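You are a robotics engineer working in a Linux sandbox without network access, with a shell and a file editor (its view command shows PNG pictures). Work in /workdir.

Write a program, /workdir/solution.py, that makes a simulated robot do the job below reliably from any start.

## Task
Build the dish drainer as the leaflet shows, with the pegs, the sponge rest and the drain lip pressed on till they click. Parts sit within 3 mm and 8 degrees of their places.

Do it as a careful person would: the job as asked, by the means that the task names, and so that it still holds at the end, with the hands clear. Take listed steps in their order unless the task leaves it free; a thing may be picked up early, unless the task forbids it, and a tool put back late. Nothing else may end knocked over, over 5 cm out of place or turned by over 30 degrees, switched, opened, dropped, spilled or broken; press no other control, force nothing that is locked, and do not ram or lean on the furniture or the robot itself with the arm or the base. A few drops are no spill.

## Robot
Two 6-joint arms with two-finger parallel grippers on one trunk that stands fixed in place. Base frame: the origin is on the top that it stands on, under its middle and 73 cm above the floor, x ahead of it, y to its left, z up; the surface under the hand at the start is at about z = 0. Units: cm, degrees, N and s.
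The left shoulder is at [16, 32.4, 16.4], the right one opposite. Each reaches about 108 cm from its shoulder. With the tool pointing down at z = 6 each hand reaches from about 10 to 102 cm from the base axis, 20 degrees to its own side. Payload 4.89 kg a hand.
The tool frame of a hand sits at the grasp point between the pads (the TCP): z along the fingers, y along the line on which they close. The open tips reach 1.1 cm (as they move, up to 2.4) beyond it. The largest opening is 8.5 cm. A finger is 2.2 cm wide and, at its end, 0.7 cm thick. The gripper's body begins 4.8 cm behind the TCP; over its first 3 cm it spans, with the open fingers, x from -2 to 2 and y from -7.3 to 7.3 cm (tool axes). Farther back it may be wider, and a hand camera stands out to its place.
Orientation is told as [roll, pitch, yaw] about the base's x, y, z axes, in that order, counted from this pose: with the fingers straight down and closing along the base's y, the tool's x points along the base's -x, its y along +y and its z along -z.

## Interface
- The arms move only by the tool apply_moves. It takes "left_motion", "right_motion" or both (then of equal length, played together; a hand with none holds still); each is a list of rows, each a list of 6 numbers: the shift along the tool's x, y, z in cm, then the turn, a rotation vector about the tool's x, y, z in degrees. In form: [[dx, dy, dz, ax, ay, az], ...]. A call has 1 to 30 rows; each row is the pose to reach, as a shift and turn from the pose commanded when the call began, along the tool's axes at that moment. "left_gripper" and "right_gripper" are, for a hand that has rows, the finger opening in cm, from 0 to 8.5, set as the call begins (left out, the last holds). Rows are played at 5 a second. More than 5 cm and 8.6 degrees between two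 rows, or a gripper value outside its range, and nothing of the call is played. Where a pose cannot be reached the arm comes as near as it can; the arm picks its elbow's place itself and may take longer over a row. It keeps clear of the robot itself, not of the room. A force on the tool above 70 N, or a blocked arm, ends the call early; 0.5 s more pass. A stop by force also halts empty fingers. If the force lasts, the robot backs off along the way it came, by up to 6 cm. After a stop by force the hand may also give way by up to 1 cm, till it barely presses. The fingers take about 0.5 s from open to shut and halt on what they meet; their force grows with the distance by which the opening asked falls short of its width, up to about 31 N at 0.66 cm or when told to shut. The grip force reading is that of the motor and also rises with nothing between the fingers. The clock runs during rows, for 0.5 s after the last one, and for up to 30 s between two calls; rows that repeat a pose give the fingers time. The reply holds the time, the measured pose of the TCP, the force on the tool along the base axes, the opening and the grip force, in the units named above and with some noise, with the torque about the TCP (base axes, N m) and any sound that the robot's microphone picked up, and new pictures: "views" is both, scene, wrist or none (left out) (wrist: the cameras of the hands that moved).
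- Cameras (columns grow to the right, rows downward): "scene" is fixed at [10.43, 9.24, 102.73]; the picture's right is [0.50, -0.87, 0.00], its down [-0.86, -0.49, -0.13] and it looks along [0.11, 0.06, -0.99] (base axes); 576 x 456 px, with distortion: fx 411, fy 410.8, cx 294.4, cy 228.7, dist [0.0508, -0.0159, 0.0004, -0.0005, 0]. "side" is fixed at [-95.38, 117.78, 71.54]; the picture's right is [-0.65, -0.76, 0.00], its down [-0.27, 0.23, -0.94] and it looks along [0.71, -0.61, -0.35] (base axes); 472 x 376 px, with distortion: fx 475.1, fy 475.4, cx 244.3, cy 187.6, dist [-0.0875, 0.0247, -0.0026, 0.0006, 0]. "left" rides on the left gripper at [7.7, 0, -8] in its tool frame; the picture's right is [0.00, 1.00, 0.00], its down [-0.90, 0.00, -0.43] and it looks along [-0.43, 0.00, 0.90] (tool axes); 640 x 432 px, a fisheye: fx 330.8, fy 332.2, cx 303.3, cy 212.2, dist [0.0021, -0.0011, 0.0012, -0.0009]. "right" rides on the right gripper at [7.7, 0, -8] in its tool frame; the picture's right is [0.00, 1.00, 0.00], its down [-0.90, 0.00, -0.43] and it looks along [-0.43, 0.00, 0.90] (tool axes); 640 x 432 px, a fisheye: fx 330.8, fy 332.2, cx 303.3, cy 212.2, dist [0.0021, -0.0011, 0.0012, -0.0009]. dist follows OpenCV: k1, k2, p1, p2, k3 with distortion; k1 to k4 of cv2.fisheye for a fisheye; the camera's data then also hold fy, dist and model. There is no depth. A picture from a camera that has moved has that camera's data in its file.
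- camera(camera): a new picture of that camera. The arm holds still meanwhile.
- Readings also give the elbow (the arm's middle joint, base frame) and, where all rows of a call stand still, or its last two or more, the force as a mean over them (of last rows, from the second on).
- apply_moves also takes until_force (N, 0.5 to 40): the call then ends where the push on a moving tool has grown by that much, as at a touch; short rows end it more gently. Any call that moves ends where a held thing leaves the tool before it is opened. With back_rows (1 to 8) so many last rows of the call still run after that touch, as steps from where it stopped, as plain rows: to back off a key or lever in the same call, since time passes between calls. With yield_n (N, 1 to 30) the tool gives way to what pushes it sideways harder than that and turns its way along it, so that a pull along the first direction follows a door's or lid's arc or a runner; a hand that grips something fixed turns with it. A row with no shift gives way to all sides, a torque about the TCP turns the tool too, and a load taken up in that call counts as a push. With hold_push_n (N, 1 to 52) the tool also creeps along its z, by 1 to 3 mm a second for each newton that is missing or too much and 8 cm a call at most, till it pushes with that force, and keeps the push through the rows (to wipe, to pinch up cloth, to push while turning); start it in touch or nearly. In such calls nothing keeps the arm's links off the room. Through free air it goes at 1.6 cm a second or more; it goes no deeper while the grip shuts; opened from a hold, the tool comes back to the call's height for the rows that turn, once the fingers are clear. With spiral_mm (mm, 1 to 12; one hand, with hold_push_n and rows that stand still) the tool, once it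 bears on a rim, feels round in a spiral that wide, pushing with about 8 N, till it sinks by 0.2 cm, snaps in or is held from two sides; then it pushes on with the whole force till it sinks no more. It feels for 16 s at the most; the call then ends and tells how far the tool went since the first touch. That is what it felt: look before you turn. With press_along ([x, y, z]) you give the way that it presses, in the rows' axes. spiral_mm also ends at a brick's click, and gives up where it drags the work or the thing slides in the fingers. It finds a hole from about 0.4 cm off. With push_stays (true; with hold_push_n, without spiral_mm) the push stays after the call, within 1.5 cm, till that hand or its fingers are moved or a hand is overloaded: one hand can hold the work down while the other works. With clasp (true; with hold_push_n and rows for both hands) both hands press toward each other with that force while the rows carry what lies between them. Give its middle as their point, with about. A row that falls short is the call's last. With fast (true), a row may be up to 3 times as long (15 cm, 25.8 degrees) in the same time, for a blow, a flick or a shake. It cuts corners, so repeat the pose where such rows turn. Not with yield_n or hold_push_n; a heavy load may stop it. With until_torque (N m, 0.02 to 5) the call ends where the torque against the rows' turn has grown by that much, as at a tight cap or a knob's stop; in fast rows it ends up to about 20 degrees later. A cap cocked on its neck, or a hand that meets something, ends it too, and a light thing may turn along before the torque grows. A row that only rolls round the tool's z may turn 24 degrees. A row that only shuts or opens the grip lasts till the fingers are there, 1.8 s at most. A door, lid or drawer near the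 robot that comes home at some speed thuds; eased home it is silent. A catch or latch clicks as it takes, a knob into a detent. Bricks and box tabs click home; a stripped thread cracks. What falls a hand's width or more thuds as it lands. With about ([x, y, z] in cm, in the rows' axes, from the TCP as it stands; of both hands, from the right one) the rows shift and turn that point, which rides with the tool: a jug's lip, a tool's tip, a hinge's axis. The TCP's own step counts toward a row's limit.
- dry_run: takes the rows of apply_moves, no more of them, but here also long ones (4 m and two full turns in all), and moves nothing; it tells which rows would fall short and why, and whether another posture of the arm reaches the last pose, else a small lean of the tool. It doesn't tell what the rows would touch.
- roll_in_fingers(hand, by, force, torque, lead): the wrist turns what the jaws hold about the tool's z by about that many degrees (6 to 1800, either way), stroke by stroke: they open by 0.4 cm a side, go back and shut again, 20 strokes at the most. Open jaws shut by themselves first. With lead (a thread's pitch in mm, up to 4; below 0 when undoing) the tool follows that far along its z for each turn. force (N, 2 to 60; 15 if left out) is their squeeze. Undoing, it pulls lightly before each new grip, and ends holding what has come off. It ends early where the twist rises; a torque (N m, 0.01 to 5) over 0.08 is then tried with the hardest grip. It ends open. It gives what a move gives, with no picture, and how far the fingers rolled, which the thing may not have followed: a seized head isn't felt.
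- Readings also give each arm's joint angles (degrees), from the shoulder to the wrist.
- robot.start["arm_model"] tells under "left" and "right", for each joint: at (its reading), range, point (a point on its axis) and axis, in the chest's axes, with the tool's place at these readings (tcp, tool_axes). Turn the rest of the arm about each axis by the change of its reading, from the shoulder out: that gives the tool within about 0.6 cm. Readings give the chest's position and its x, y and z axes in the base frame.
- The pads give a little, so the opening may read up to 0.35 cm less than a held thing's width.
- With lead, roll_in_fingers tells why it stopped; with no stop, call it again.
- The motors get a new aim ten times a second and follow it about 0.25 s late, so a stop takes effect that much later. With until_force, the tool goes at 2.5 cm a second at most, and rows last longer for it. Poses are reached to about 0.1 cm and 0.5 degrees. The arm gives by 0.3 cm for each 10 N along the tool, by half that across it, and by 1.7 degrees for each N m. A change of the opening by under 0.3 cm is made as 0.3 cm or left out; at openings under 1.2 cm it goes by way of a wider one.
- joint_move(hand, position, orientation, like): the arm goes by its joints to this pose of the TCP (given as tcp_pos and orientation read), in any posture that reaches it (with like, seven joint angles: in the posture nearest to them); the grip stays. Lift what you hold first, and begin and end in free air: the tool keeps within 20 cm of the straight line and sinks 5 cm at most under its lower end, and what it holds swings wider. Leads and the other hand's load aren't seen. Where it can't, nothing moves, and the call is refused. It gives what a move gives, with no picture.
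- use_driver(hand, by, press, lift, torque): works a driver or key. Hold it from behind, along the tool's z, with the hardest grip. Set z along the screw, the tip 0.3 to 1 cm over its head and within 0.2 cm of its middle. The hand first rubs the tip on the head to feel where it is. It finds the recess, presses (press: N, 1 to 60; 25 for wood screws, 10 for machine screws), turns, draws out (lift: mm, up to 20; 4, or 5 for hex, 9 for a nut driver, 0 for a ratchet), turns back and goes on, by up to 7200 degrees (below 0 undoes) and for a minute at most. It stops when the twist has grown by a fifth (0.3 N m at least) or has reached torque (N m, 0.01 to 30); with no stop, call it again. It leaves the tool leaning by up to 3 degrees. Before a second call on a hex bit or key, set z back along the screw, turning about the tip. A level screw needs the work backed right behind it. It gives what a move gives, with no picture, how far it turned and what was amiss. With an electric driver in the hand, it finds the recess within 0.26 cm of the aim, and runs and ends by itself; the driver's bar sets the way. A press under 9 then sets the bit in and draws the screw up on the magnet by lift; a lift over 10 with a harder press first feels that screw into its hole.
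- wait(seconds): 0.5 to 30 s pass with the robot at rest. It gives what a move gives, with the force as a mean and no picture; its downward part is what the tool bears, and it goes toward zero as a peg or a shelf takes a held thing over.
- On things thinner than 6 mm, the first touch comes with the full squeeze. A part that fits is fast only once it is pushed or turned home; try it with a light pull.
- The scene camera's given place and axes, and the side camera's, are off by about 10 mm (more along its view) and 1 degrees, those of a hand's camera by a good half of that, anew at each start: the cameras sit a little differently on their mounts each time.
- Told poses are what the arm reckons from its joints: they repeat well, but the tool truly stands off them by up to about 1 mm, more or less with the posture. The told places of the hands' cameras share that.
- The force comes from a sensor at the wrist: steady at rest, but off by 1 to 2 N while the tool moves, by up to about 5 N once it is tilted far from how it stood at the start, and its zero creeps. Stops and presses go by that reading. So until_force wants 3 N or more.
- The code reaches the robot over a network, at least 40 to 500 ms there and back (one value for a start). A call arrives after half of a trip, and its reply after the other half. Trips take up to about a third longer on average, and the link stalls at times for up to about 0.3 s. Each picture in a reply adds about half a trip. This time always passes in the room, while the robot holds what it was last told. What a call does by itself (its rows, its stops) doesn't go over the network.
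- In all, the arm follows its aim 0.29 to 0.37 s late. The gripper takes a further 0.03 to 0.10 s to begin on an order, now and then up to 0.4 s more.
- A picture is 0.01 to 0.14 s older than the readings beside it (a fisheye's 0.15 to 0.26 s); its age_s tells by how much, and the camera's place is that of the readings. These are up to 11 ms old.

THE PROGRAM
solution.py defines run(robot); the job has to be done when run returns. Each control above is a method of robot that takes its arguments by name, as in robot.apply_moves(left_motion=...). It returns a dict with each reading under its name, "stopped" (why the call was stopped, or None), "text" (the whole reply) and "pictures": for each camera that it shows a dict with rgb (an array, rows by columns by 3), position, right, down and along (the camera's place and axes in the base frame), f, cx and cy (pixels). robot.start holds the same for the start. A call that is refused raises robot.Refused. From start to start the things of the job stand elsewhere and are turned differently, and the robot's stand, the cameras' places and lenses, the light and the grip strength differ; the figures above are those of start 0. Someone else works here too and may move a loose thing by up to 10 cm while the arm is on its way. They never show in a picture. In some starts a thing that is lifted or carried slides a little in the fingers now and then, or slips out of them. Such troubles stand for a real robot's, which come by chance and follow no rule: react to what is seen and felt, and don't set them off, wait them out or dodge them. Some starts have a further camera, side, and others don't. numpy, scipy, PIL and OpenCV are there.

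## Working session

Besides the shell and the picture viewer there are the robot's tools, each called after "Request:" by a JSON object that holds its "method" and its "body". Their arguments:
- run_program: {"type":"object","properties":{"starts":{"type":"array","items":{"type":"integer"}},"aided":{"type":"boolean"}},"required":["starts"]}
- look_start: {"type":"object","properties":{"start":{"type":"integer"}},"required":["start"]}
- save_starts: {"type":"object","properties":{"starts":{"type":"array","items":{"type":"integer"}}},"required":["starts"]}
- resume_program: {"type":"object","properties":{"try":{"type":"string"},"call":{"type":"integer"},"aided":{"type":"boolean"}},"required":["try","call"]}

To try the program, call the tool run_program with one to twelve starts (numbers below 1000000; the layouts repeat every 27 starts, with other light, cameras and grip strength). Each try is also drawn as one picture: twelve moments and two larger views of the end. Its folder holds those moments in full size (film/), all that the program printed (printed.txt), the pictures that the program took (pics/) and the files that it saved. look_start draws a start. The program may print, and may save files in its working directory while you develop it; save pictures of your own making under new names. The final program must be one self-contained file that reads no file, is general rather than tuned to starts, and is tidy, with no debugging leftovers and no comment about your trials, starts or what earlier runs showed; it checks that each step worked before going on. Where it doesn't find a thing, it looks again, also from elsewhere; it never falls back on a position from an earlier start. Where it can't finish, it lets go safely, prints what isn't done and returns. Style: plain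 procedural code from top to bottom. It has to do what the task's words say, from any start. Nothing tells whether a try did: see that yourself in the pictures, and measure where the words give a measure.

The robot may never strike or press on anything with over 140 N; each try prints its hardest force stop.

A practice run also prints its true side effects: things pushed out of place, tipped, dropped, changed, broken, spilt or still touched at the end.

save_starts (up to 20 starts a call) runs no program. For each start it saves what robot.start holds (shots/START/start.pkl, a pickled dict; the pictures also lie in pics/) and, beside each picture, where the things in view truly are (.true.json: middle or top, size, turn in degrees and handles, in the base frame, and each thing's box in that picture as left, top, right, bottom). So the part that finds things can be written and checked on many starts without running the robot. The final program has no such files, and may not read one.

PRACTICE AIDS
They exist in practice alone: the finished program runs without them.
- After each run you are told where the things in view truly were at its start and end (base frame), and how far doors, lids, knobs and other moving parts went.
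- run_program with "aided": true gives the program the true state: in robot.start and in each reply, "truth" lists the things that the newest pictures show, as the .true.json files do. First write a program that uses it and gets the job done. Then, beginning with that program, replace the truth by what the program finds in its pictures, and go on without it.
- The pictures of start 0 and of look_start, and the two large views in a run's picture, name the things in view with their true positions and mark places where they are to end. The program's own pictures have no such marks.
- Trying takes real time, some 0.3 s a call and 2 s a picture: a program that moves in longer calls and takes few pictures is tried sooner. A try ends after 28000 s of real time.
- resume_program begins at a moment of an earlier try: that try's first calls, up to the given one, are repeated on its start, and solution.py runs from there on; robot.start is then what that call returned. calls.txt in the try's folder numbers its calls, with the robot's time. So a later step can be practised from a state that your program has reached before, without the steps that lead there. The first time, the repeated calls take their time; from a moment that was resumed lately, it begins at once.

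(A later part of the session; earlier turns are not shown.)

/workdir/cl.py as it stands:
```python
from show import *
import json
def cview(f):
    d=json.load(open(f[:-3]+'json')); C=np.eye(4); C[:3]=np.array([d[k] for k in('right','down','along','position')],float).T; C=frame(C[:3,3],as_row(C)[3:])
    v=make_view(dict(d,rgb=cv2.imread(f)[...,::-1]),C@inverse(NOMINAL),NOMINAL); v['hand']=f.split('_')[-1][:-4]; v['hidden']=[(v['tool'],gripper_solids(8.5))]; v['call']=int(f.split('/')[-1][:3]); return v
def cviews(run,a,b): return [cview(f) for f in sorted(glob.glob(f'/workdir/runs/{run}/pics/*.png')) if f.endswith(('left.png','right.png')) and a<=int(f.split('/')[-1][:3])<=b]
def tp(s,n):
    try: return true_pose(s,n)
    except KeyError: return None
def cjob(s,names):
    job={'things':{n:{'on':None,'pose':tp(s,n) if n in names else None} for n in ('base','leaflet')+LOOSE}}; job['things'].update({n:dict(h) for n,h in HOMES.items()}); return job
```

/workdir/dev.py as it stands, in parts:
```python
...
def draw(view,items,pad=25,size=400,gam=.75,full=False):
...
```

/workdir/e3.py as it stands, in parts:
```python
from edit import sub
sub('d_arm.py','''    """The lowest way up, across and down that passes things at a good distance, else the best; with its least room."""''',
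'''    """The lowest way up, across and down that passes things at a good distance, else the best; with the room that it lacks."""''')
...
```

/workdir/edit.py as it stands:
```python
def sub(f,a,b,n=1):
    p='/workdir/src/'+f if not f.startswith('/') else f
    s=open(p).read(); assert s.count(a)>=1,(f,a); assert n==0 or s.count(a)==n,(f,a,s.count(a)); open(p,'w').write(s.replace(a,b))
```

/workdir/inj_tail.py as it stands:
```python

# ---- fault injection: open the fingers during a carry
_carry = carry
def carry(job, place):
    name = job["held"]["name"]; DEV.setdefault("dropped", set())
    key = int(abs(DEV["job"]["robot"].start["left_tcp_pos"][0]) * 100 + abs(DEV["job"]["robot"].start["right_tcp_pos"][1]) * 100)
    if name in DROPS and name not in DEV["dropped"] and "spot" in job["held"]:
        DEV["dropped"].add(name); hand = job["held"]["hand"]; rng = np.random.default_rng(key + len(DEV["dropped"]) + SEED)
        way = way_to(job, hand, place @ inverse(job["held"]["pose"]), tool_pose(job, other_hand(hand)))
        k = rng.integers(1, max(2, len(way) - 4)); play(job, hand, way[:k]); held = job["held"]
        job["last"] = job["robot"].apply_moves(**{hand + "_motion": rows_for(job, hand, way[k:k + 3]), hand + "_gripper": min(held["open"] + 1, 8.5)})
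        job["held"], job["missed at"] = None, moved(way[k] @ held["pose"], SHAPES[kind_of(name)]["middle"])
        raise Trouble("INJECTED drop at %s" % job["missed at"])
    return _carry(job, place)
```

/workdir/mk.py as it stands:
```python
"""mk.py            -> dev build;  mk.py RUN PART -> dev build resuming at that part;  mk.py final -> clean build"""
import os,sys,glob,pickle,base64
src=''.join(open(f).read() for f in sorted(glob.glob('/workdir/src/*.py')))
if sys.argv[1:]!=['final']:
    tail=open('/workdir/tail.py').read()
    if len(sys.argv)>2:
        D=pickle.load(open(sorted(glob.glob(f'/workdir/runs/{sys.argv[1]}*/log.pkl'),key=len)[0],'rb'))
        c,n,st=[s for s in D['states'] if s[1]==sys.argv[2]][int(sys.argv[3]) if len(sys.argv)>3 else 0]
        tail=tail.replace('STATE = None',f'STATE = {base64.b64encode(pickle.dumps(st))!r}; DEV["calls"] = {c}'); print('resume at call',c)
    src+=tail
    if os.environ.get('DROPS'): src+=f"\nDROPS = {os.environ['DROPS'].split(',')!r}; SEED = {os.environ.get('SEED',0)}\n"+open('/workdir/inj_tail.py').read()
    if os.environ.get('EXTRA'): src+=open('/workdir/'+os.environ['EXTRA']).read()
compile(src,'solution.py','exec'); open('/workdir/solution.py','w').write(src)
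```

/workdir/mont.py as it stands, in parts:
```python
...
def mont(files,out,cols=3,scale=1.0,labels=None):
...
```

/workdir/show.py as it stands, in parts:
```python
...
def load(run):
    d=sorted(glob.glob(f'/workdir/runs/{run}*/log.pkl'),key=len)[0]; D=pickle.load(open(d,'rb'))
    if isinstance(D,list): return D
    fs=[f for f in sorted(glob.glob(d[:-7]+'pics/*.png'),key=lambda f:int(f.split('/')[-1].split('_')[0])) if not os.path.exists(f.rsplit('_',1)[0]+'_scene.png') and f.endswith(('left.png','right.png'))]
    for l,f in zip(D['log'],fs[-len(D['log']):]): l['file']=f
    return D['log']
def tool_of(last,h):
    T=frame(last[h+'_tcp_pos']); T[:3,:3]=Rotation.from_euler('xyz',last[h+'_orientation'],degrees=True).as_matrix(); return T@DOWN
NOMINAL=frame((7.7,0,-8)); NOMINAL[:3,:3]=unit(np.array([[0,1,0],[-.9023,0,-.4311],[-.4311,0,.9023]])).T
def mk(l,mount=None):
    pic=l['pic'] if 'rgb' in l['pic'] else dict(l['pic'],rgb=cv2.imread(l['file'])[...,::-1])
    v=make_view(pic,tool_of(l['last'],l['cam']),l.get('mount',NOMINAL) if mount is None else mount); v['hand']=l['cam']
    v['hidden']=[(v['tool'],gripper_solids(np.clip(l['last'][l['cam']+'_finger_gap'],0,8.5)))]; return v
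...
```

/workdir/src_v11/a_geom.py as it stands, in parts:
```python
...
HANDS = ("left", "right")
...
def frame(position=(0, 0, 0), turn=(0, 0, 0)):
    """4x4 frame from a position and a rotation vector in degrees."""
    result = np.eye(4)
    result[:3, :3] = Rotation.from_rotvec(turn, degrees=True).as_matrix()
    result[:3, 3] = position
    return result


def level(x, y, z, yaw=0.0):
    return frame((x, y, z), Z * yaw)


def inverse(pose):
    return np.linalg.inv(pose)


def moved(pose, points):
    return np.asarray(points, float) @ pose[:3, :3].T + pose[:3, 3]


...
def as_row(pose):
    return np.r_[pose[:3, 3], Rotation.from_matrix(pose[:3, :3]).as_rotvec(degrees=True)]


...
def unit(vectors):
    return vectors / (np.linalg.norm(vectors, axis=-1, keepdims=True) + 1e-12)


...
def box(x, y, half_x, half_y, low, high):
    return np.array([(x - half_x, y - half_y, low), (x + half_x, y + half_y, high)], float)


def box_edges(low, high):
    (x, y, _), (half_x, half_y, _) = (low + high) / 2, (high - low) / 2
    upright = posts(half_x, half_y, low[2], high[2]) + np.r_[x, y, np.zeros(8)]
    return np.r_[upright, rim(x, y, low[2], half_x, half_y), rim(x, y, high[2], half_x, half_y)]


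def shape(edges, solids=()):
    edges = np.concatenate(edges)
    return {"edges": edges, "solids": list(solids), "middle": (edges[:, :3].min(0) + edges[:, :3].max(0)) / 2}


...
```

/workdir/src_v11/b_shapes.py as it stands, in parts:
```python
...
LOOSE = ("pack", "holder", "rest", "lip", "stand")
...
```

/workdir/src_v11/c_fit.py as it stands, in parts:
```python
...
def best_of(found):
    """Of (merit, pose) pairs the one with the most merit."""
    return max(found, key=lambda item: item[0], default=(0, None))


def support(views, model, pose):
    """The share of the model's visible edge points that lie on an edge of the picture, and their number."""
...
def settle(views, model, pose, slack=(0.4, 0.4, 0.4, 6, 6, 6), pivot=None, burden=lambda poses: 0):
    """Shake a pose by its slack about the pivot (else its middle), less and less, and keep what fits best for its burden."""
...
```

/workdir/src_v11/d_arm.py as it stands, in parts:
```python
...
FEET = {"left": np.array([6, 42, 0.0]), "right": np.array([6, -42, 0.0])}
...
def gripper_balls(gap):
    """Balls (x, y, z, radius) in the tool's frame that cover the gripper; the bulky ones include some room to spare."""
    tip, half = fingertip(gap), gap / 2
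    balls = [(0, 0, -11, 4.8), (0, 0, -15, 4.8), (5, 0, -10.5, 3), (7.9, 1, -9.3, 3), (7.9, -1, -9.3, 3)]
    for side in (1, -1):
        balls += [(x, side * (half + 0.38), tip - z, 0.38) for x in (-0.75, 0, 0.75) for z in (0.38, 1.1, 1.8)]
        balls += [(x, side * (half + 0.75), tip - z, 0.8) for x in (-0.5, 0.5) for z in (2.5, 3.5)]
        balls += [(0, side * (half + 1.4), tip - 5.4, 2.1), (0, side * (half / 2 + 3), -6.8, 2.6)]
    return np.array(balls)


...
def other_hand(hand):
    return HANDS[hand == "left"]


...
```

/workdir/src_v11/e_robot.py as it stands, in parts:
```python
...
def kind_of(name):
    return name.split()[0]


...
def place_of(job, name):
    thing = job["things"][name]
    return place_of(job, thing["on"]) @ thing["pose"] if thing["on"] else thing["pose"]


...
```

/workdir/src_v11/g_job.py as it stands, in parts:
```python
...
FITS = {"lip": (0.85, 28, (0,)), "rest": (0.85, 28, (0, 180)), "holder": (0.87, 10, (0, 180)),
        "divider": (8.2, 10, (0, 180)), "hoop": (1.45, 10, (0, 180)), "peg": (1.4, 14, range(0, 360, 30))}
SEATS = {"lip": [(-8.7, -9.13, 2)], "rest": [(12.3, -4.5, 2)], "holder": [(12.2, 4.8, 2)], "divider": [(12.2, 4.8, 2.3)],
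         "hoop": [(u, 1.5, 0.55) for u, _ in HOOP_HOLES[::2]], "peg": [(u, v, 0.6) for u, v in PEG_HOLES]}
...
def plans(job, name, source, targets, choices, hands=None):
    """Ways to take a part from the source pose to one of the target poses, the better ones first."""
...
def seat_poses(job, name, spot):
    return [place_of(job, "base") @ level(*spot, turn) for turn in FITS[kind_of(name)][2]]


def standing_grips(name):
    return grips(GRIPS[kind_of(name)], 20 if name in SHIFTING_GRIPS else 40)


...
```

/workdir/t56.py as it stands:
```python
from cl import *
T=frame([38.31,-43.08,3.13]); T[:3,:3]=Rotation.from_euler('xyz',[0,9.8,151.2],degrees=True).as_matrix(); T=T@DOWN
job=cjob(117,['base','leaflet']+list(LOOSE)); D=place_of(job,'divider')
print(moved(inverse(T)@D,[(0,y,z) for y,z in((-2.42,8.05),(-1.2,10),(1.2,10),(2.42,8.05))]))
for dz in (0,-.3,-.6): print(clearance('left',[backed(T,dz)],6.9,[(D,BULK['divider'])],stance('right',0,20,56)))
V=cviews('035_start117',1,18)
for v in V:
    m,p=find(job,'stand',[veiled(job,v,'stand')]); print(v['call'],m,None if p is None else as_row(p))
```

View /workdir/v/a.png

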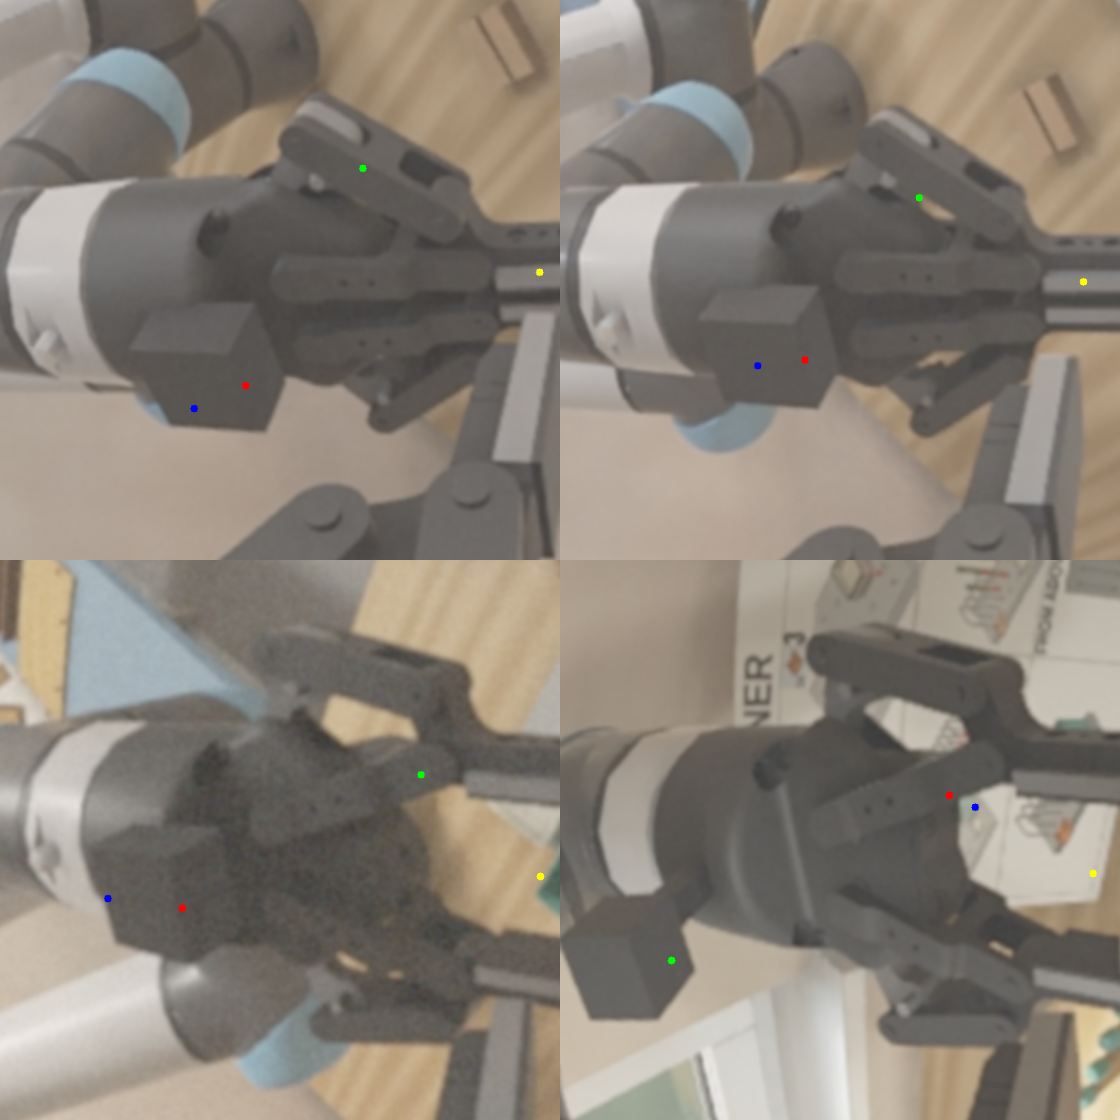

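```bash
cd /workdir && cat > t58.py <<'E'
from cl import *
res=[]
for run in sorted(os.path.basename(d) for d in glob.glob('runs/03[023]_start*')):
    try: L=load(run)
    except Exception as e: continue
    for l in L:
        if 'file' not in l: continue
        h=l['cam']; o=other_hand(h); C=tool_of(l['last'],h)@l.get('mount',NOMINAL); T=tool_of(l['last'],o); p=moved(T,(-5.5,0,-9.5))
        d=p-C[:3,3]; r=np.linalg.norm(d)
        if r<35 and unit(d)@C[:3,2]>.75 and unit(d)@T[:3,0]>-.25: res.append((o,unit(d)@T[:3,:3],l,T))
print(len(res),[sum(r[0]==h for r in res) for h in HANDS])
res.sort(key=lambda r:r[1][0]); S=[res[int(i)] for i in np.linspace(0,len(res)-1,12)]
V=[]
for o,d,l,T in S:
    v=mk(l); v['camera']=inverse(T)@v['camera']; v['hidden']=[(inverse(T)@p,s) for p,s in v['hidden']]; V.append(v)
def cube(a,b,c): B=box(0,0,a,b,-c,c); return shape([box_edges(*B)],[B])
best=[]
for tilt in (0,15,30):
  for x in (-5,-6,-7):
    for z in (-9.5,-10.5):
        m=cube(1.4,1.4,1.4); p=settle(V,m,frame((x,0,z),Y*tilt),(.5,.1,.5,.5,8,.5)); best.append((support(V,m,p)[0],p))
s,p=best_of(best); print(s,as_row(p)); best=[]
for a,b,c in product((1.2,1.5,1.8),repeat=3):
    m=cube(a,b,c); q=settle(V,m,p,(.3,.05,.3,.3,4,.3)); best.append((support(V,m,q)[0],(a,b,c),q))
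s,h,p=max(best,key=lambda x:x[0]); print(s,h,as_row(p)); print(moved(p,np.array(list(product((1,-1),[1],(1,-1))))*h))
mont([draw(v,[(cube(*h),p)],pad=45,size=300,gam=.5) for v in V],'v/a.png',4,1,[r[0] for r in S])
E
time python t58.py
```

```text
29 [14, 15]
0.3040796 [-3.936  0.11  -9.779  0.874  2.807 -0.403]
0.42433557 (1.2, 1.5, 1.8) [ -4.128  -0.025 -10.146   0.136  -0.571   0.206]
[[ -2.952   1.475  -8.331]
 [ -2.916   1.483 -11.931]
 [ -5.351   1.466  -8.355]
 [ -5.316   1.475 -11.955]]
real	0m21.194s
user	0m21.051s
sys	0m0.080s
```

View /workdir/v/a.png

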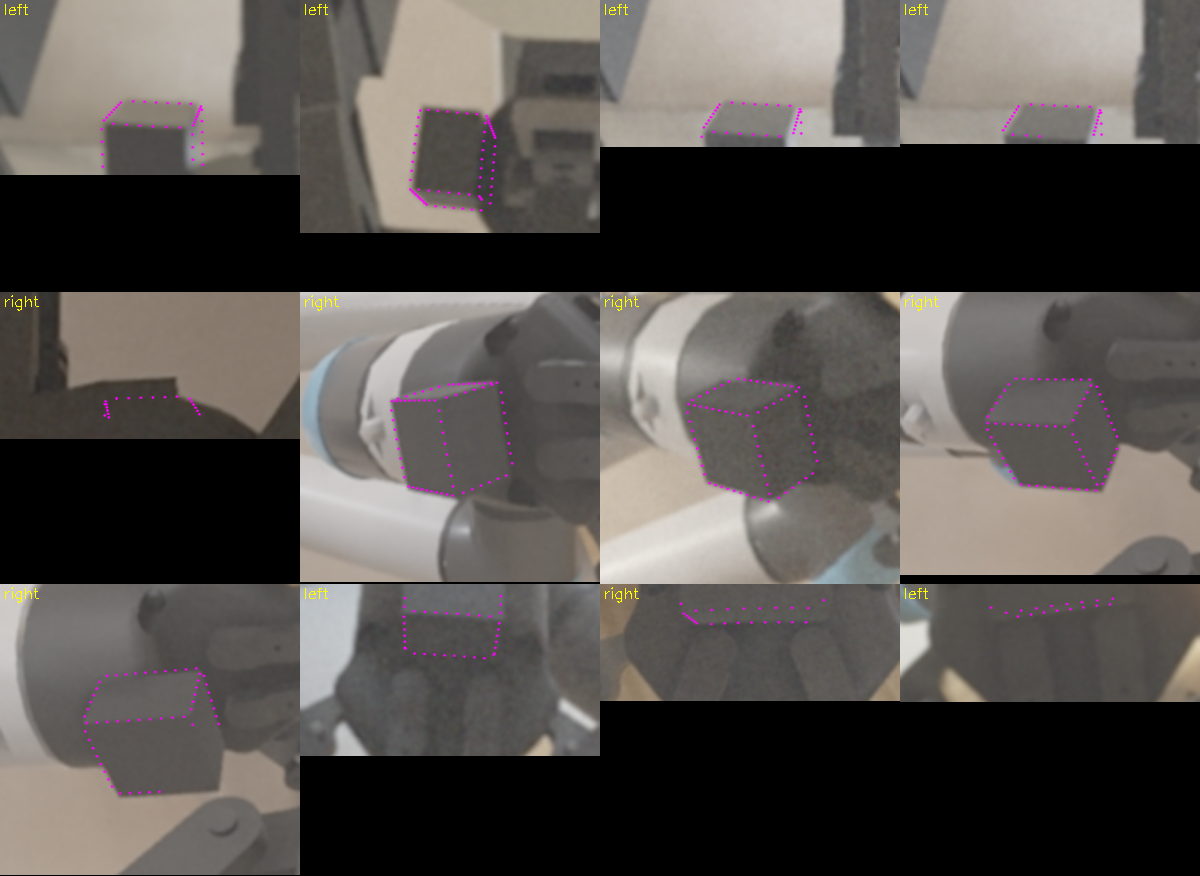

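```bash
cd /workdir && python - <<'E'
from edit import sub
sub('d_arm.py','''(0, side * (half / 2 + 3), -6.8, 2.6)]''','''(0, side * (half / 2 + 3), -6.8, 2.6), (-4.4, side * 0.7, -9.3, 1.6)]''')
E
cat > t59.py <<'E'
from cl import *
new=gripper_balls
def old(gap): b=new(gap); return b[b[:,0]>-4]
for s in range(int(sys.argv[1]),27,2):
    out=[]
    for f in (old,new):
        globals()['gripper_balls']=f; import dev; dev.gripper_balls=f
        job=cjob(s,['base','leaflet']+list(LOOSE)); job.update(hands=HANDS,margin=.5,held=None,last={h+'_joint angles':[0] for h in HANDS}); r=[]
        for kind in FITS:
            for spot in sorted(SEATS[kind], key=lambda spot: -np.linalg.norm(moved(place_of(job, "base"), spot) - list(FEET.values()), axis=1).min()):
                name=[n for n in job['things'] if kind_of(n)==kind and job['things'][n]['on']!='base'][0]
                p=next(plans(job,name,place_of(job,name),seat_poses(job,name,spot),standing_grips(name)),None)
                r.append('none' if p is None else f"{p['hand'][0]}{p['lean']}")
                job['things'][name]={'on':'base','pose':level(*spot)}
        out.append(r)
    print(s,'same' if out[0]==out[1] else out,out[1].count('none'),flush=True)
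E
(time python t59.py 0 > o1.txt 2>&1 & python t59.py 1 > o2.txt 2>&1; wait); cat o1.txt o2.txt; python t56.py | sed -n 5,7p
```

```text
0 same 0
2 same 0
4 [['l10', 'l-10', 'r0', 'r0', 'l0', 'l0', 'l0', 'l0', 'l0', 'l0', 'l0', 'l0'], ['l10', 'l0', 'r0', 'r0', 'l0', 'l0', 'l0', 'l0', 'l0', 'l0', 'l0', 'l0']] 0
6 same 0
8 same 1
10 same 0
12 same 0
14 [['l20', 'l0', 'r0', 'r0', 'r0', 'r0', 'l-10', 'r0', 'l0', 'l0', 'l0', 'l0'], ['l20', 'l0', 'r0', 'r0', 'r-10', 'r0', 'l-10', 'r0', 'l0', 'l0', 'l0', 'l0']] 0
16 same 1
18 same 1
20 same 0
22 [['none', 'r0', 'r0', 'r0', 'none', 'l0', 'l0', 'l0', 'none', 'none', 'none', 'none'], ['none', 'r-10', 'r0', 'r0', 'none', 'l0', 'l0', 'l0', 'none', 'none', 'none', 'none']] 6
24 [['r0', 'l-10', 'r0', 'r0', 'l0', 'l0', 'l0', 'l10', 'l0', 'l0', 'l0', 'l0'], ['r0', 'l-10', 'r0', 'r0', 'l-10', 'l0', 'l0', 'l10', 'l0', 'l0', 'l0', 'l0']] 0
26 same 0
1 same 1
3 same 0
5 same 0
7 same 0
9 same 0
11 same 0
13 same 0
15 same 0
17 [['r0', 'r0', 'r0', 'r0', 'l0', 'l0', 'l10', 'l0', 'l0', 'l0', 'l0', 'l0'], ['r0', 'r0', 'r0', 'r0', 'l-10', 'l0', 'l10', 'l0', 'l0', 'l0', 'l0', 'l0']] 0
19 [['l-10', 'l0', 'l0', 'r0', 'l0', 'l0', 'l0', 'l0', 'l0', 'l0', 'l0', 'l0'], ['l0', 'l0', 'l0', 'l0', 'l0', 'l0', 'l0', 'l0', 'l0', 'l0', 'l0', 'l0']] 0
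21 same 0
23 same 0
25 same 0
[-0.372]
[-0.645]
[-0.897]
real	4m29.090s
user	4m17.045s
sys	0m10.133s
```

```bash
cd /workdir && python mk.py final && cp -r src src_v12 && cp solution.py final_v12.py && diff final_v11.py solution.py
```

```text
504c504
<         balls += [(0, side * (half + 1.4), tip - 5.4, 2.1), (0, side * (half / 2 + 3), -6.8, 2.6)]
---
>         balls += [(0, side * (half + 1.4), tip - 5.4, 2.1), (0, side * (half / 2 + 3), -6.8, 2.6), (-4.4, side * 0.7, -9.3, 1.6)]
```

Request:
{"method": "run_program", "body": {"starts": [124,125,126,127,130,132,135,136,139,143,144,149], "aided": false}}

```text
start 124: the program ran to its end; ended at 780 s after 313 calls; force stops 0; side effects: none; picture: runs/037_start124/film.png
truly, at the start (base frame, cm): drainer base middle [29.2, 10.9, 1.5], turned -94.0 degrees; plate hoop middle [26.6, 43.7, 4.8], turned -86.0 degrees; plate hoop middle [26.9, 40.2, 4.8], turned -86.0 degrees; plate hoop middle [27.1, 36.6, 4.8], turned -86.0 degrees; plate hoop middle [27.4, 33.0, 4.8], turned -86.0 degrees; cutlery holder middle [36.6, -14.1, 4.3], turned -152.0 degrees; cutlery divider middle [33.1, -25.6, 5.4], turned -115.0 degrees; bottle peg middle [35.6, 44.4, 6.3], turned 94.0 degrees; bottle peg middle [35.8, 40.8, 6.3], turned 94.0 degrees; bottle peg middle [36.1, 37.2, 6.3], turned 94.0 degrees; bottle peg middle [36.4, 33.6, 6.3], turned 94.0 degrees; sponge rest middle [21.3, -12.4, 1.4], turned 120.0 degrees; drain lip middle [11.1, -27.6, 0.8], turned -13.0 degrees; drainer leaflet middle [56.3, 11.7, 13.3], turned -91.0 degrees; filter housing middle [29.0, 64.9, 6.2], turned 90.0 degrees; packing block middle [29.5, 38.5, 1.6], turned -86.0 degrees
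truly, at the end (base frame, cm): drainer base middle [29.2, 10.9, 1.5], turned -94.0 degrees; plate hoop middle [31.0, 14.3, 5.0], turned 85.0 degrees; plate hoop middle [31.2, 17.7, 5.0], turned 86.0 degrees; plate hoop middle [31.6, 21.2, 5.0], turned 86.0 degrees; plate hoop middle [31.8, 24.5, 5.0], turned -94.0 degrees; cutlery holder middle [33.1, -1.7, 6.3], turned -94.0 degrees; cutlery divider middle [33.1, -1.8, 7.4], turned -94.0 degrees; bottle peg middle [33.3, 4.7, 6.5], turned 26.0 degrees; bottle peg middle [33.7, 10.2, 6.5], turned 26.0 degrees; bottle peg middle [24.8, 5.4, 6.5], turned 25.0 degrees; bottle peg middle [25.3, 10.8, 6.5], turned -5.0 degrees; sponge rest middle [23.8, -1.0, 3.4], turned 86.0 degrees; drain lip middle [20.7, 20.2, 2.8], turned -94.0 degrees
The dish drainer is built.

start 125: the program ran to its end; ended at 775 s after 311 calls; force stops 0; side effects: none; picture: runs/037_start125/film.png
truly, at the start (base frame, cm): drainer base middle [24.1, 4.8, 1.5], turned -6.0 degrees; plate hoop middle [23.8, 36.1, 4.8], turned -88.0 degrees; plate hoop middle [23.9, 32.5, 4.8], turned -88.0 degrees; plate hoop middle [24.1, 28.9, 4.8], turned -88.0 degrees; plate hoop middle [24.3, 25.3, 4.8], turned -88.0 degrees; cutlery holder middle [19.1, -15.6, 4.3], turned -32.0 degrees; cutlery divider middle [46.1, -22.7, 5.4], turned -87.0 degrees; bottle peg middle [32.8, 36.5, 6.3], turned 92.0 degrees; bottle peg middle [32.9, 32.9, 6.3], turned 92.0 degrees; bottle peg middle [33.1, 29.3, 6.3], turned 92.0 degrees; bottle peg middle [33.2, 25.7, 6.3], turned 92.0 degrees; sponge rest middle [34.7, -14.9, 1.4], turned 139.0 degrees; drain lip middle [45.3, -41.5, 0.8], turned -108.0 degrees; drainer leaflet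 middle [54.1, 5.6, 13.3], turned -94.0 degrees; slotted block middle [46.1, -22.7, 1.2], turned -87.0 degrees
truly, at the end (base frame, cm): drainer base middle [24.1, 4.7, 1.5], turned -6.0 degrees; plate hoop middle [20.7, 6.6, 5.0], turned 174.0 degrees; plate hoop middle [17.3, 7.0, 5.0], turned 174.0 degrees; plate hoop middle [13.9, 7.3, 5.0], turned 174.0 degrees; plate hoop middle [10.5, 7.7, 5.0], turned 174.0 degrees; cutlery holder middle [36.7, 8.2, 6.3], turned -6.0 degrees; cutlery divider middle [36.8, 8.3, 7.4], turned -6.0 degrees; bottle peg middle [29.5, 0.1, 6.5], turned -7.0 degrees; bottle peg middle [24.1, 0.7, 6.5], turned -6.0 degrees; bottle peg middle [30.4, 8.6, 6.5], turned 115.0 degrees; bottle peg middle [24.9, 9.1, 6.5], turned 114.0 degrees; sponge rest middle [35.8, -1.0, 3.4], turned 174.0 degrees; drain lip middle [14.5, -3.5, 2.8], turned -6.0 degrees
Trying again, as the holder slipped out of the fingers.
Trying again, as the hoop 3 slipped out of the fingers.
The dish drainer is built.

start 126: the program ran to its end; ended at 764 s after 294 calls; force stops 0; side effects: none; picture: runs/037_start126/film.png
truly, at the start (base frame, cm): drainer base middle [18.1, 19.1, 1.5], turned -175.0 degrees; plate hoop middle [29.4, 49.5, 4.8], turned -112.0 degrees; plate hoop middle [28.1, 46.1, 4.8], turned -112.0 degrees; plate hoop middle [26.7, 42.8, 4.8], turned -112.0 degrees; plate hoop middle [25.4, 39.5, 4.8], turned -112.0 degrees; cutlery holder middle [22.5, 2.5, 4.3], turned 89.0 degrees; cutlery divider middle [36.5, -20.3, 5.4], turned -89.0 degrees; bottle peg middle [37.8, 46.2, 6.3], turned 68.0 degrees; bottle peg middle [36.4, 42.8, 6.3], turned 68.0 degrees; bottle peg middle [35.1, 39.5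, 6.3], turned 68.0 degrees; bottle peg middle [33.8, 36.1, 6.3], turned 68.0 degrees; sponge rest middle [42.2, 2.1, 1.4], turned 117.0 degrees; drain lip middle [30.7, 0.2, 0.8], turned 150.0 degrees; filter housing middle [34.0, 69.9, 6.2], turned 90.0 degrees; filter housing middle [34.0, 78.7, 6.2], turned 90.0 degrees; packing block middle [29.8, 43.5, 1.6], turned -112.0 degrees
truly, at the end (base frame, cm): drainer base middle [18.2, 19.1, 1.5], turned -175.0 degrees; plate hoop middle [32.0, 18.7, 5.0], turned -175.0 degrees; plate hoop middle [28.6, 18.4, 5.0], turned -175.0 degrees; plate hoop middle [25.2, 18.1, 5.0], turned -175.0 degrees; plate hoop middle [21.9, 17.9, 5.0], turned -175.0 degrees; cutlery holder middle [6.4, 13.4, 6.3], turned 5.0 degrees; cutlery divider middle [6.4, 13.5, 7.4], turned -175.0 degrees; bottle peg middle [18.2, 14.6, 6.5], turned -26.0 degrees; bottle peg middle [12.8, 14.1, 6.5], turned -26.0 degrees; bottle peg middle [17.6, 23.1, 6.5], turned 35.0 degrees; bottle peg middle [12.1, 22.6, 6.5], turned 35.0 degrees; sponge rest middle [5.7, 22.6, 3.4], turned -175.0 degrees; drain lip middle [26.1, 29.0, 2.8], turned -176.0 degrees
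The dish drainer is built.

start 127: the program ran to its end; ended at 801 s after 304 calls; force stops 0; side effects: none; picture: runs/037_start127/film.png
truly, at the start (base frame, cm): drainer base middle [19.6, 5.2, 1.5], turned 76.0 degrees; plate hoop middle [32.8, 41.7, 4.8], turned -113.0 degrees; plate hoop middle [31.4, 38.4, 4.8], turned -113.0 degrees; plate hoop middle [29.9, 35.1, 4.8], turned -113.0 degrees; plate hoop middle [28.5, 31.8, 4.8], turned -113.0 degrees; cutlery holder middle [39.0, -19.5, 4.3], turned 162.0 degrees; cutlery divider middle [28.4, -28.7, 5.4], turned -52.0 degrees; bottle peg middle [41.1, 38.1, 6.3], turned 67.0 degrees; bottle peg middle [39.6, 34.8, 6.3], turned 67.0 degrees; bottle peg middle [38.2, 31.5, 6.3], turned 67.0 degrees; bottle peg middle [36.8, 28.2, 6.3], turned 67.0 degrees; sponge rest middle [42.0, 0.8, 1.4], turned 129.0 degrees; drain lip middle [9.9, -18.7, 0.8], turned -32.0 degrees; drainer leaflet middle [60.3, 12.7, 13.3], turned -89.0 degrees; packing block middle [33.0, 35.8, 1.6], turned -113.0 degrees; filter housing middle [34.0, 59.9, 6.2], turned 90.0 degrees
truly, at the end (base frame, cm): drainer base middle [19.4, 5.2, 1.5], turned 77.0 degrees; plate hoop middle [16.4, -1.3, 5.0], turned -103.0 degrees; plate hoop middle [17.2, 2.0, 5.0], turned -103.0 degrees; plate hoop middle [15.6, -4.6, 5.0], turned -103.0 degrees; plate hoop middle [14.8, -7.9, 5.0], turned -103.0 degrees; cutlery holder middle [17.6, 18.1, 6.3], turned -103.0 degrees; cutlery divider middle [17.7, 18.2, 7.4], turned 77.0 degrees; bottle peg middle [23.4, 4.5, 6.5], turned -14.0 degrees; bottle peg middle [24.7, 9.9, 6.5], turned 16.0 degrees; bottle peg middle [15.2, 6.5, 6.5], turned -14.0 degrees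; bottle peg middle [16.4, 11.8, 6.5], turned 16.0 degrees; sponge rest middle [26.6, 16.0, 3.4], turned 77.0 degrees; drain lip middle [26.4, -5.4, 2.8], turned 77.0 degrees
The dish drainer is built.

start 130: the program ran to its end; ended at 760 s after 298 calls; force stops 0; side effects: none; picture: runs/037_start130/film.png
truly, at the start (base frame, cm): drainer base middle [26.8, 16.6, 1.5], turned -151.0 degrees; plate hoop middle [35.2, 50.3, 4.8], turned -89.0 degrees; plate hoop middle [35.3, 46.7, 4.8], turned -89.0 degrees; plate hoop middle [35.4, 43.1, 4.8], turned -89.0 degrees; plate hoop middle [35.5, 39.5, 4.8], turned -89.0 degrees; cutlery holder middle [35.3, -7.1, 4.3], turned 98.0 degrees; cutlery divider middle [33.5, -15.5, 5.4], turned -79.0 degrees; bottle peg middle [44.2, 50.5, 6.3], turned 91.0 degrees; bottle peg middle [44.3, 46.9, 6.3], turned 91.0 degrees; bottle peg middle [44.4, 43.3, 6.3], turned 91.0 degrees; bottle peg middle [44.5, 39.7, 6.3], turned 91.0 degrees; sponge rest middle [35.8, -29.6, 1.4], turned -153.0 degrees; drain lip middle [13.7, -23.7, 0.8], turned 17.0 degrees; drainer leaflet middle [59.1, 10.1, 13.3], turned -88.0 degrees; packing block middle [37.9, 45.0, 1.6], turned -89.0 degrees; filter housing middle [34.0, 69.9, 6.2], turned 90.0 degrees
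truly, at the end (base frame, cm): drainer base middle [26.8, 16.7, 1.5], turned -151.0 degrees; plate hoop middle [39.6, 22.2, 5.0], turned -151.0 degrees; plate hoop middle [36.7, 20.4, 5.0], turned -150.0 degrees; plate hoop middle [33.7, 18.8, 5.0], turned -150.0 degrees; plate hoop middle [30.7, 17.1, 5.0], turned -151.0 degrees; cutlery holder middle [18.5, 6.5, 6.3], turned -150.0 degrees; cutlery divider middle [18.6, 6.5, 7.4], turned 30.0 degrees; bottle peg middle [28.8, 12.6, 6.5], turned -3.0 degrees; bottle peg middle [24.0, 9.9, 6.5], turned -1.0 degrees; bottle peg middle [24.6, 20.0, 6.5], turned 26.0 degrees; bottle peg middle [19.9, 17.3, 6.5], turned 31.0 degrees; sponge rest middle [14.0, 14.6, 3.4], turned 30.0 degrees; drain lip middle [29.9, 29.0, 2.8], turned -151.0 degrees
Trying again, as the holder is not between the fingers.
The dish drainer is built.

start 132: the program ran to its end; ended at 748 s after 289 calls; force stops 0; side effects: none; picture: runs/037_start132/film.png
truly, at the start (base frame, cm): drainer base middle [24.1, 6.7, 1.5], turned 180.0 degrees; plate hoop middle [22.9, 33.4, 4.8], turned -108.0 degrees; plate hoop middle [21.8, 30.0, 4.8], turned -108.0 degrees; plate hoop middle [20.7, 26.5, 4.8], turned -108.0 degrees; plate hoop middle [19.6, 23.1, 4.8], turned -108.0 degrees; cutlery holder middle [25.4, -27.6, 4.3], turned 119.0 degrees; cutlery divider middle [33.0, -18.6, 5.4], turned -70.0 degrees; bottle peg middle [31.5, 30.6, 6.3], turned 72.0 degrees; bottle peg middle [30.4, 27.2, 6.3], turned 72.0 degrees; bottle peg middle [29.3, 23.8, 6.3], turned 72.0 degrees; bottle peg middle [28.2, 20.4, 6.3], turned 72.0 degrees; sponge rest middle [13.4, -16.6, 1.4], turned 118.0 degrees; drain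 lip middle [51.5, -15.4, 0.8], turned -128.0 degrees; drainer leaflet middle [58.4, 13.9, 13.3], turned -89.0 degrees; slotted block middle [33.0, -18.6, 1.2], turned -70.0 degrees; packing block middle [23.7, 27.5, 1.6], turned -108.0 degrees
truly, at the end (base frame, cm): drainer base middle [23.8, 6.8, 1.5], turned 179.0 degrees; plate hoop middle [37.6, 5.0, 5.0], turned 179.0 degrees; plate hoop middle [34.2, 5.1, 5.0], turned 179.0 degrees; plate hoop middle [30.8, 5.2, 5.0], turned 179.0 degrees; plate hoop middle [27.4, 5.3, 5.0], turned 179.0 degrees; cutlery holder middle [11.6, 2.2, 6.3], turned 179.0 degrees; cutlery divider middle [11.6, 2.3, 7.4], turned -1.0 degrees; bottle peg middle [23.5, 2.3, 6.5], turned -1.0 degrees; bottle peg middle [18.0, 2.4, 6.5], turned -1.0 degrees; bottle peg middle [23.7, 10.8, 6.5], turned -1.0 degrees; bottle peg middle [18.2, 10.9, 6.5], turned 29.0 degrees; sponge rest middle [11.7, 11.6, 3.4], turned -180.0 degrees; drain lip middle [32.7, 15.9, 2.8], turned 178.0 degrees
The dish drainer is built.

start 135: the program ran to its end; ended at 766 s after 293 calls; force stops 0; side effects: none; picture: runs/037_start135/film.png
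truly, at the start (base frame, cm): drainer base middle [16.5, 20.5, 1.5], turned 15.0 degrees; plate hoop middle [27.6, 56.2, 4.8], turned -100.0 degrees; plate hoop middle [27.0, 52.7, 4.8], turned -100.0 degrees; plate hoop middle [26.4, 49.1, 4.8], turned -100.0 degrees; plate hoop middle [25.8, 45.6, 4.8], turned -100.0 degrees; cutlery holder middle [11.6, -16.8, 4.3], turned 92.0 degrees; cutlery divider middle [25.8, -16.0, 5.4], turned -110.0 degrees; bottle peg middle [36.5, 54.7, 6.3], turned 80.0 degrees; bottle peg middle [35.9, 51.1, 6.3], turned 80.0 degrees; bottle peg middle [35.3, 47.6, 6.3], turned 80.0 degrees; bottle peg middle [34.6, 44.0, 6.3], turned 80.0 degrees; sponge rest middle [30.7, -3.4, 1.4], turned 148.0 degrees; drain lip middle [39.2, 14.3, 0.8], turned -82.0 degrees; drainer leaflet middle [55.3, 16.8, 13.3], turned -86.0 degrees; packing block middle [29.2, 50.5, 1.6], turned -100.0 degrees; slotted block middle [25.8, -16.0, 1.2], turned -110.0 degrees
truly, at the end (base frame, cm): drainer base middle [16.4, 20.5, 1.5], turned 15.0 degrees; plate hoop middle [2.7, 18.4, 5.0], turned -165.0 degrees; plate hoop middle [6.0, 19.3, 5.0], turned -165.0 degrees; plate hoop middle [9.3, 20.1, 5.0], turned -165.0 degrees; plate hoop middle [12.6, 21.0, 5.0], turned -166.0 degrees; cutlery holder middle [27.1, 28.2, 6.3], turned -165.0 degrees; cutlery divider middle [27.1, 28.1, 7.4], turned 15.0 degrees; bottle peg middle [23.1, 18.0, 6.5], turned 14.0 degrees; bottle peg middle [17.8, 16.7, 6.5], turned -16.0 degrees; bottle peg middle [20.9, 26.3, 6.5], turned 44.0 degrees; bottle peg middle [15.6, 24.9, 6.5], turned -46.0 degrees; sponge rest middle [29.4, 19.2, 3.4], turned -165.0 degrees; drain lip middle [10.4, 9.3, 2.8], turned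 15.0 degrees
The dish drainer is built.

start 136: the program ran to its end; ended at 784 s after 298 calls; force stops 0; side effects: none; picture: runs/037_start136/film.png
truly, at the start (base frame, cm): drainer base middle [31.9, 15.8, 1.5], turned -89.0 degrees; plate hoop middle [32.7, 49.0, 4.8], turned -95.0 degrees; plate hoop middle [32.4, 45.4, 4.8], turned -95.0 degrees; plate hoop middle [32.1, 41.8, 4.8], turned -95.0 degrees; plate hoop middle [31.8, 38.2, 4.8], turned -95.0 degrees; cutlery holder middle [13.5, 11.0, 4.3], turned 23.0 degrees; cutlery divider middle [39.7, -15.8, 5.4], turned -57.0 degrees; bottle peg middle [41.7, 48.2, 6.3], turned 85.0 degrees; bottle peg middle [41.4, 44.6, 6.3], turned 85.0 degrees; bottle peg middle [41.1, 41.0, 6.3], turned 85.0 degrees; bottle peg middle [40.8, 37.4, 6.3], turned 85.0 degrees; sponge rest middle [35.8, -5.1, 1.4], turned -85.0 degrees; drain lip middle [15.5, -24.0, 0.8], turned -164.0 degrees; drainer leaflet middle [56.2, 10.4, 13.3], turned -91.0 degrees; filter housing middle [34.0, 87.5, 6.2], turned 90.0 degrees; filter housing middle [34.0, 78.7, 6.2], turned 90.0 degrees
truly, at the end (base frame, cm): drainer base middle [31.9, 15.8, 1.5], turned -89.0 degrees; plate hoop middle [33.4, 19.4, 5.0], turned -89.0 degrees; plate hoop middle [33.3, 22.8, 5.0], turned -90.0 degrees; plate hoop middle [33.3, 26.2, 5.0], turned -89.0 degrees; plate hoop middle [33.3, 29.6, 5.0], turned -89.0 degrees; cutlery holder middle [36.9, 3.6, 6.3], turned 91.0 degrees; cutlery divider middle [36.9, 3.7, 7.4], turned -89.0 degrees; bottle peg middle [36.4, 10.0, 6.5], turned 0.0 degrees; bottle peg middle [36.4, 15.5, 6.5], turned 29.0 degrees; bottle peg middle [28.0, 9.9, 6.5], turned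 -2.0 degrees; bottle peg middle [27.9, 15.4, 6.5], turned 30.0 degrees; sponge rest middle [27.5, 3.5, 3.4], turned -90.0 degrees; drain lip middle [22.5, 24.4, 2.8], turned -89.0 degrees
The dish drainer is built.

start 139: the program ran to its end; ended at 739 s after 290 calls; force stops 0; side effects: none; picture: runs/037_start139/film.png
truly, at the start (base frame, cm): drainer base middle [22.5, -0.6, 1.5], turned -120.0 degrees; plate hoop middle [26.8, 35.6, 4.8], turned -97.0 degrees; plate hoop middle [26.4, 32.0, 4.8], turned -97.0 degrees; plate hoop middle [25.9, 28.4, 4.8], turned -97.0 degrees; plate hoop middle [25.5, 24.9, 4.8], turned -97.0 degrees; cutlery holder middle [34.4, -23.8, 4.3], turned -99.0 degrees; cutlery divider middle [31.8, -36.2, 5.4], turned -88.0 degrees; bottle peg middle [35.7, 34.4, 6.3], turned 83.0 degrees; bottle peg middle [35.3, 30.9, 6.3], turned 83.0 degrees; bottle peg middle [34.8, 27.3, 6.3], turned 83.0 degrees; bottle peg middle [34.4, 23.7, 6.3], turned 83.0 degrees; sponge rest middle [18.1, -24.2, 1.4], turned -97.0 degrees; drain lip middle [20.7, -39.1, 0.8], turned -80.0 degrees; drainer leaflet middle [53.9, 8.8, 13.3], turned -97.0 degrees; packing block middle [28.7, 29.9, 1.6], turned -97.0 degrees; slotted block middle [31.8, -36.2, 1.2], turned -88.0 degrees
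truly, at the end (base frame, cm): drainer base middle [22.5, -0.5, 1.5], turned -121.0 degrees; plate hoop middle [25.7, 1.8, 5.0], turned 59.0 degrees; plate hoop middle [27.4, 4.8, 5.0], turned 59.0 degrees; plate hoop middle [29.1, 7.6, 5.0], turned -121.0 degrees; plate hoop middle [30.9, 10.6, 5.0], turned -121.0 degrees; cutlery holder middle [20.4, -13.5, 6.3], turned -121.0 degrees; cutlery divider middle [20.4, -13.5, 7.4], turned -121.0 degrees; bottle peg middle [26.2, -3.1, 6.5], turned -1.0 degrees; bottle peg middle [19.0, 1.3, 6.5], turned -1.0 degrees; bottle peg middle [16.1, -3.5, 6.5], turned -1.0 degrees; bottle peg middle [23.4, -7.8, 6.5], turned 30.0 degrees; sponge rest middle [12.4, -8.7, 3.4], turned -120.0 degrees; drain lip middle [19.0, 11.7, 2.8], turned -121.0 degrees
The dish drainer is built.

start 143: the simulator could not run this start; take another

start 144: the program ran to its end; ended at 732 s after 292 calls; force stops 0; side effects: none; picture: runs/037_start144/film.png
truly, at the start (base frame, cm): drainer base middle [24.3, -10.7, 1.5], turned -97.0 degrees; plate hoop middle [21.9, 29.4, 4.8], turned -104.0 degrees; plate hoop middle [21.0, 25.9, 4.8], turned -104.0 degrees; plate hoop middle [20.1, 22.4, 4.8], turned -104.0 degrees; plate hoop middle [19.3, 19.0, 4.8], turned -104.0 degrees; cutlery holder middle [41.8, -12.0, 4.3], turned 144.0 degrees; cutlery divider middle [31.3, -40.1, 5.4], turned -89.0 degrees; bottle peg middle [30.6, 27.3, 6.3], turned 76.0 degrees; bottle peg middle [29.7, 23.8, 6.3], turned 76.0 degrees; bottle peg middle [28.9, 20.3, 6.3], turned 76.0 degrees; bottle peg middle [28.0, 16.8, 6.3], turned 76.0 degrees; sponge rest middle [19.3, -34.2, 1.4], turned 93.0 degrees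; drain lip middle [44.0, -39.7, 0.8], turned 62.0 degrees; drainer leaflet middle [60.1, -6.6, 13.3], turned -90.0 degrees; slotted block middle [31.3, -40.1, 1.2], turned -89.0 degrees
truly, at the end (base frame, cm): drainer base middle [24.3, -10.7, 1.5], turned -97.0 degrees; plate hoop middle [27.0, -0.6, 5.0], turned 83.0 degrees; plate hoop middle [27.5, 2.8, 5.0], turned -97.0 degrees; plate hoop middle [26.6, -4.0, 5.0], turned -97.0 degrees; plate hoop middle [26.2, -7.3, 5.0], turned -97.0 degrees; cutlery holder middle [27.7, -23.5, 6.3], turned 83.0 degrees; cutlery divider middle [27.7, -23.5, 7.4], turned -97.0 degrees; bottle peg middle [28.8, -11.6, 6.5], turned 23.0 degrees; bottle peg middle [20.3, -10.6, 6.5], turned 20.0 degrees; bottle peg middle [28.2, -17.0, 6.5], turned 44.0 degrees; bottle peg middle [19.7, -16.1, 6.5], turned 53.0 degrees; sponge rest middle [18.4, -22.3, 3.4], turned 83.0 degrees; drain lip middle [16.1, -1.0, 2.8], turned -97.0 degrees
The dish drainer is built.

start 149: the program ran to its end; ended at 1261 s after 417 calls; force stops 0; side effects: none; picture: runs/037_start149/film.png
truly, at the start (base frame, cm): drainer base middle [18.3, -3.7, 1.5], turned 82.0 degrees; plate hoop middle [15.2, 30.4, 4.8], turned -73.0 degrees; plate hoop middle [16.3, 27.0, 4.8], turned -73.0 degrees; plate hoop middle [17.4, 23.6, 4.8], turned -73.0 degrees; plate hoop middle [18.5, 20.1, 4.8], turned -73.0 degrees; cutlery holder middle [28.9, -26.5, 4.3], turned 141.0 degrees; cutlery divider middle [42.2, -37.6, 5.4], turned -125.0 degrees; bottle peg middle [23.8, 33.1, 6.3], turned 107.0 degrees; bottle peg middle [24.9, 29.7, 6.3], turned 107.0 degrees; bottle peg middle [26.0, 26.3, 6.3], turned 107.0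 degrees; bottle peg middle [27.0, 22.8, 6.3], turned 107.0 degrees; sponge rest middle [36.7, -6.5, 1.4], turned 86.0 degrees; drain lip middle [24.4, -38.3, 0.8], turned 179.0 degrees; drainer leaflet middle [56.9, -5.0, 13.3], turned -90.0 degrees; slotted block middle [42.2, -37.6, 1.2], turned -125.0 degrees
truly, at the end (base frame, cm): drainer base middle [18.3, -3.7, 1.5], turned 82.0 degrees; plate hoop middle [16.3, -7.1, 5.0], turned -98.0 degrees; plate hoop middle [15.8, -10.4, 5.0], turned -98.0 degrees; plate hoop middle [15.4, -13.8, 5.0], turned -98.0 degrees; plate hoop middle [14.9, -17.2, 5.0], turned -98.0 degrees; cutlery holder middle [15.3, 9.0, 6.3], turned -98.0 degrees; cutlery divider middle [15.2, 9.0, 7.4], turned -98.0 degrees; bottle peg middle [23.0, 1.5, 6.5], turned 85.0 degrees; bottle peg middle [22.3, -4.0, 6.5], turned 81.0 degrees; bottle peg middle [14.6, 2.9, 6.5], turned 98.0 degrees; bottle peg middle [13.9, -2.8, 6.5], turned 82.0 degrees; sponge rest middle [24.4, 7.8, 3.4], turned 82.0 degrees; drain lip middle [26.2, -13.6, 2.8], turned 82.0 degrees
Trying again, as the lip slipped out of the fingers.
The dish drainer is built.
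```

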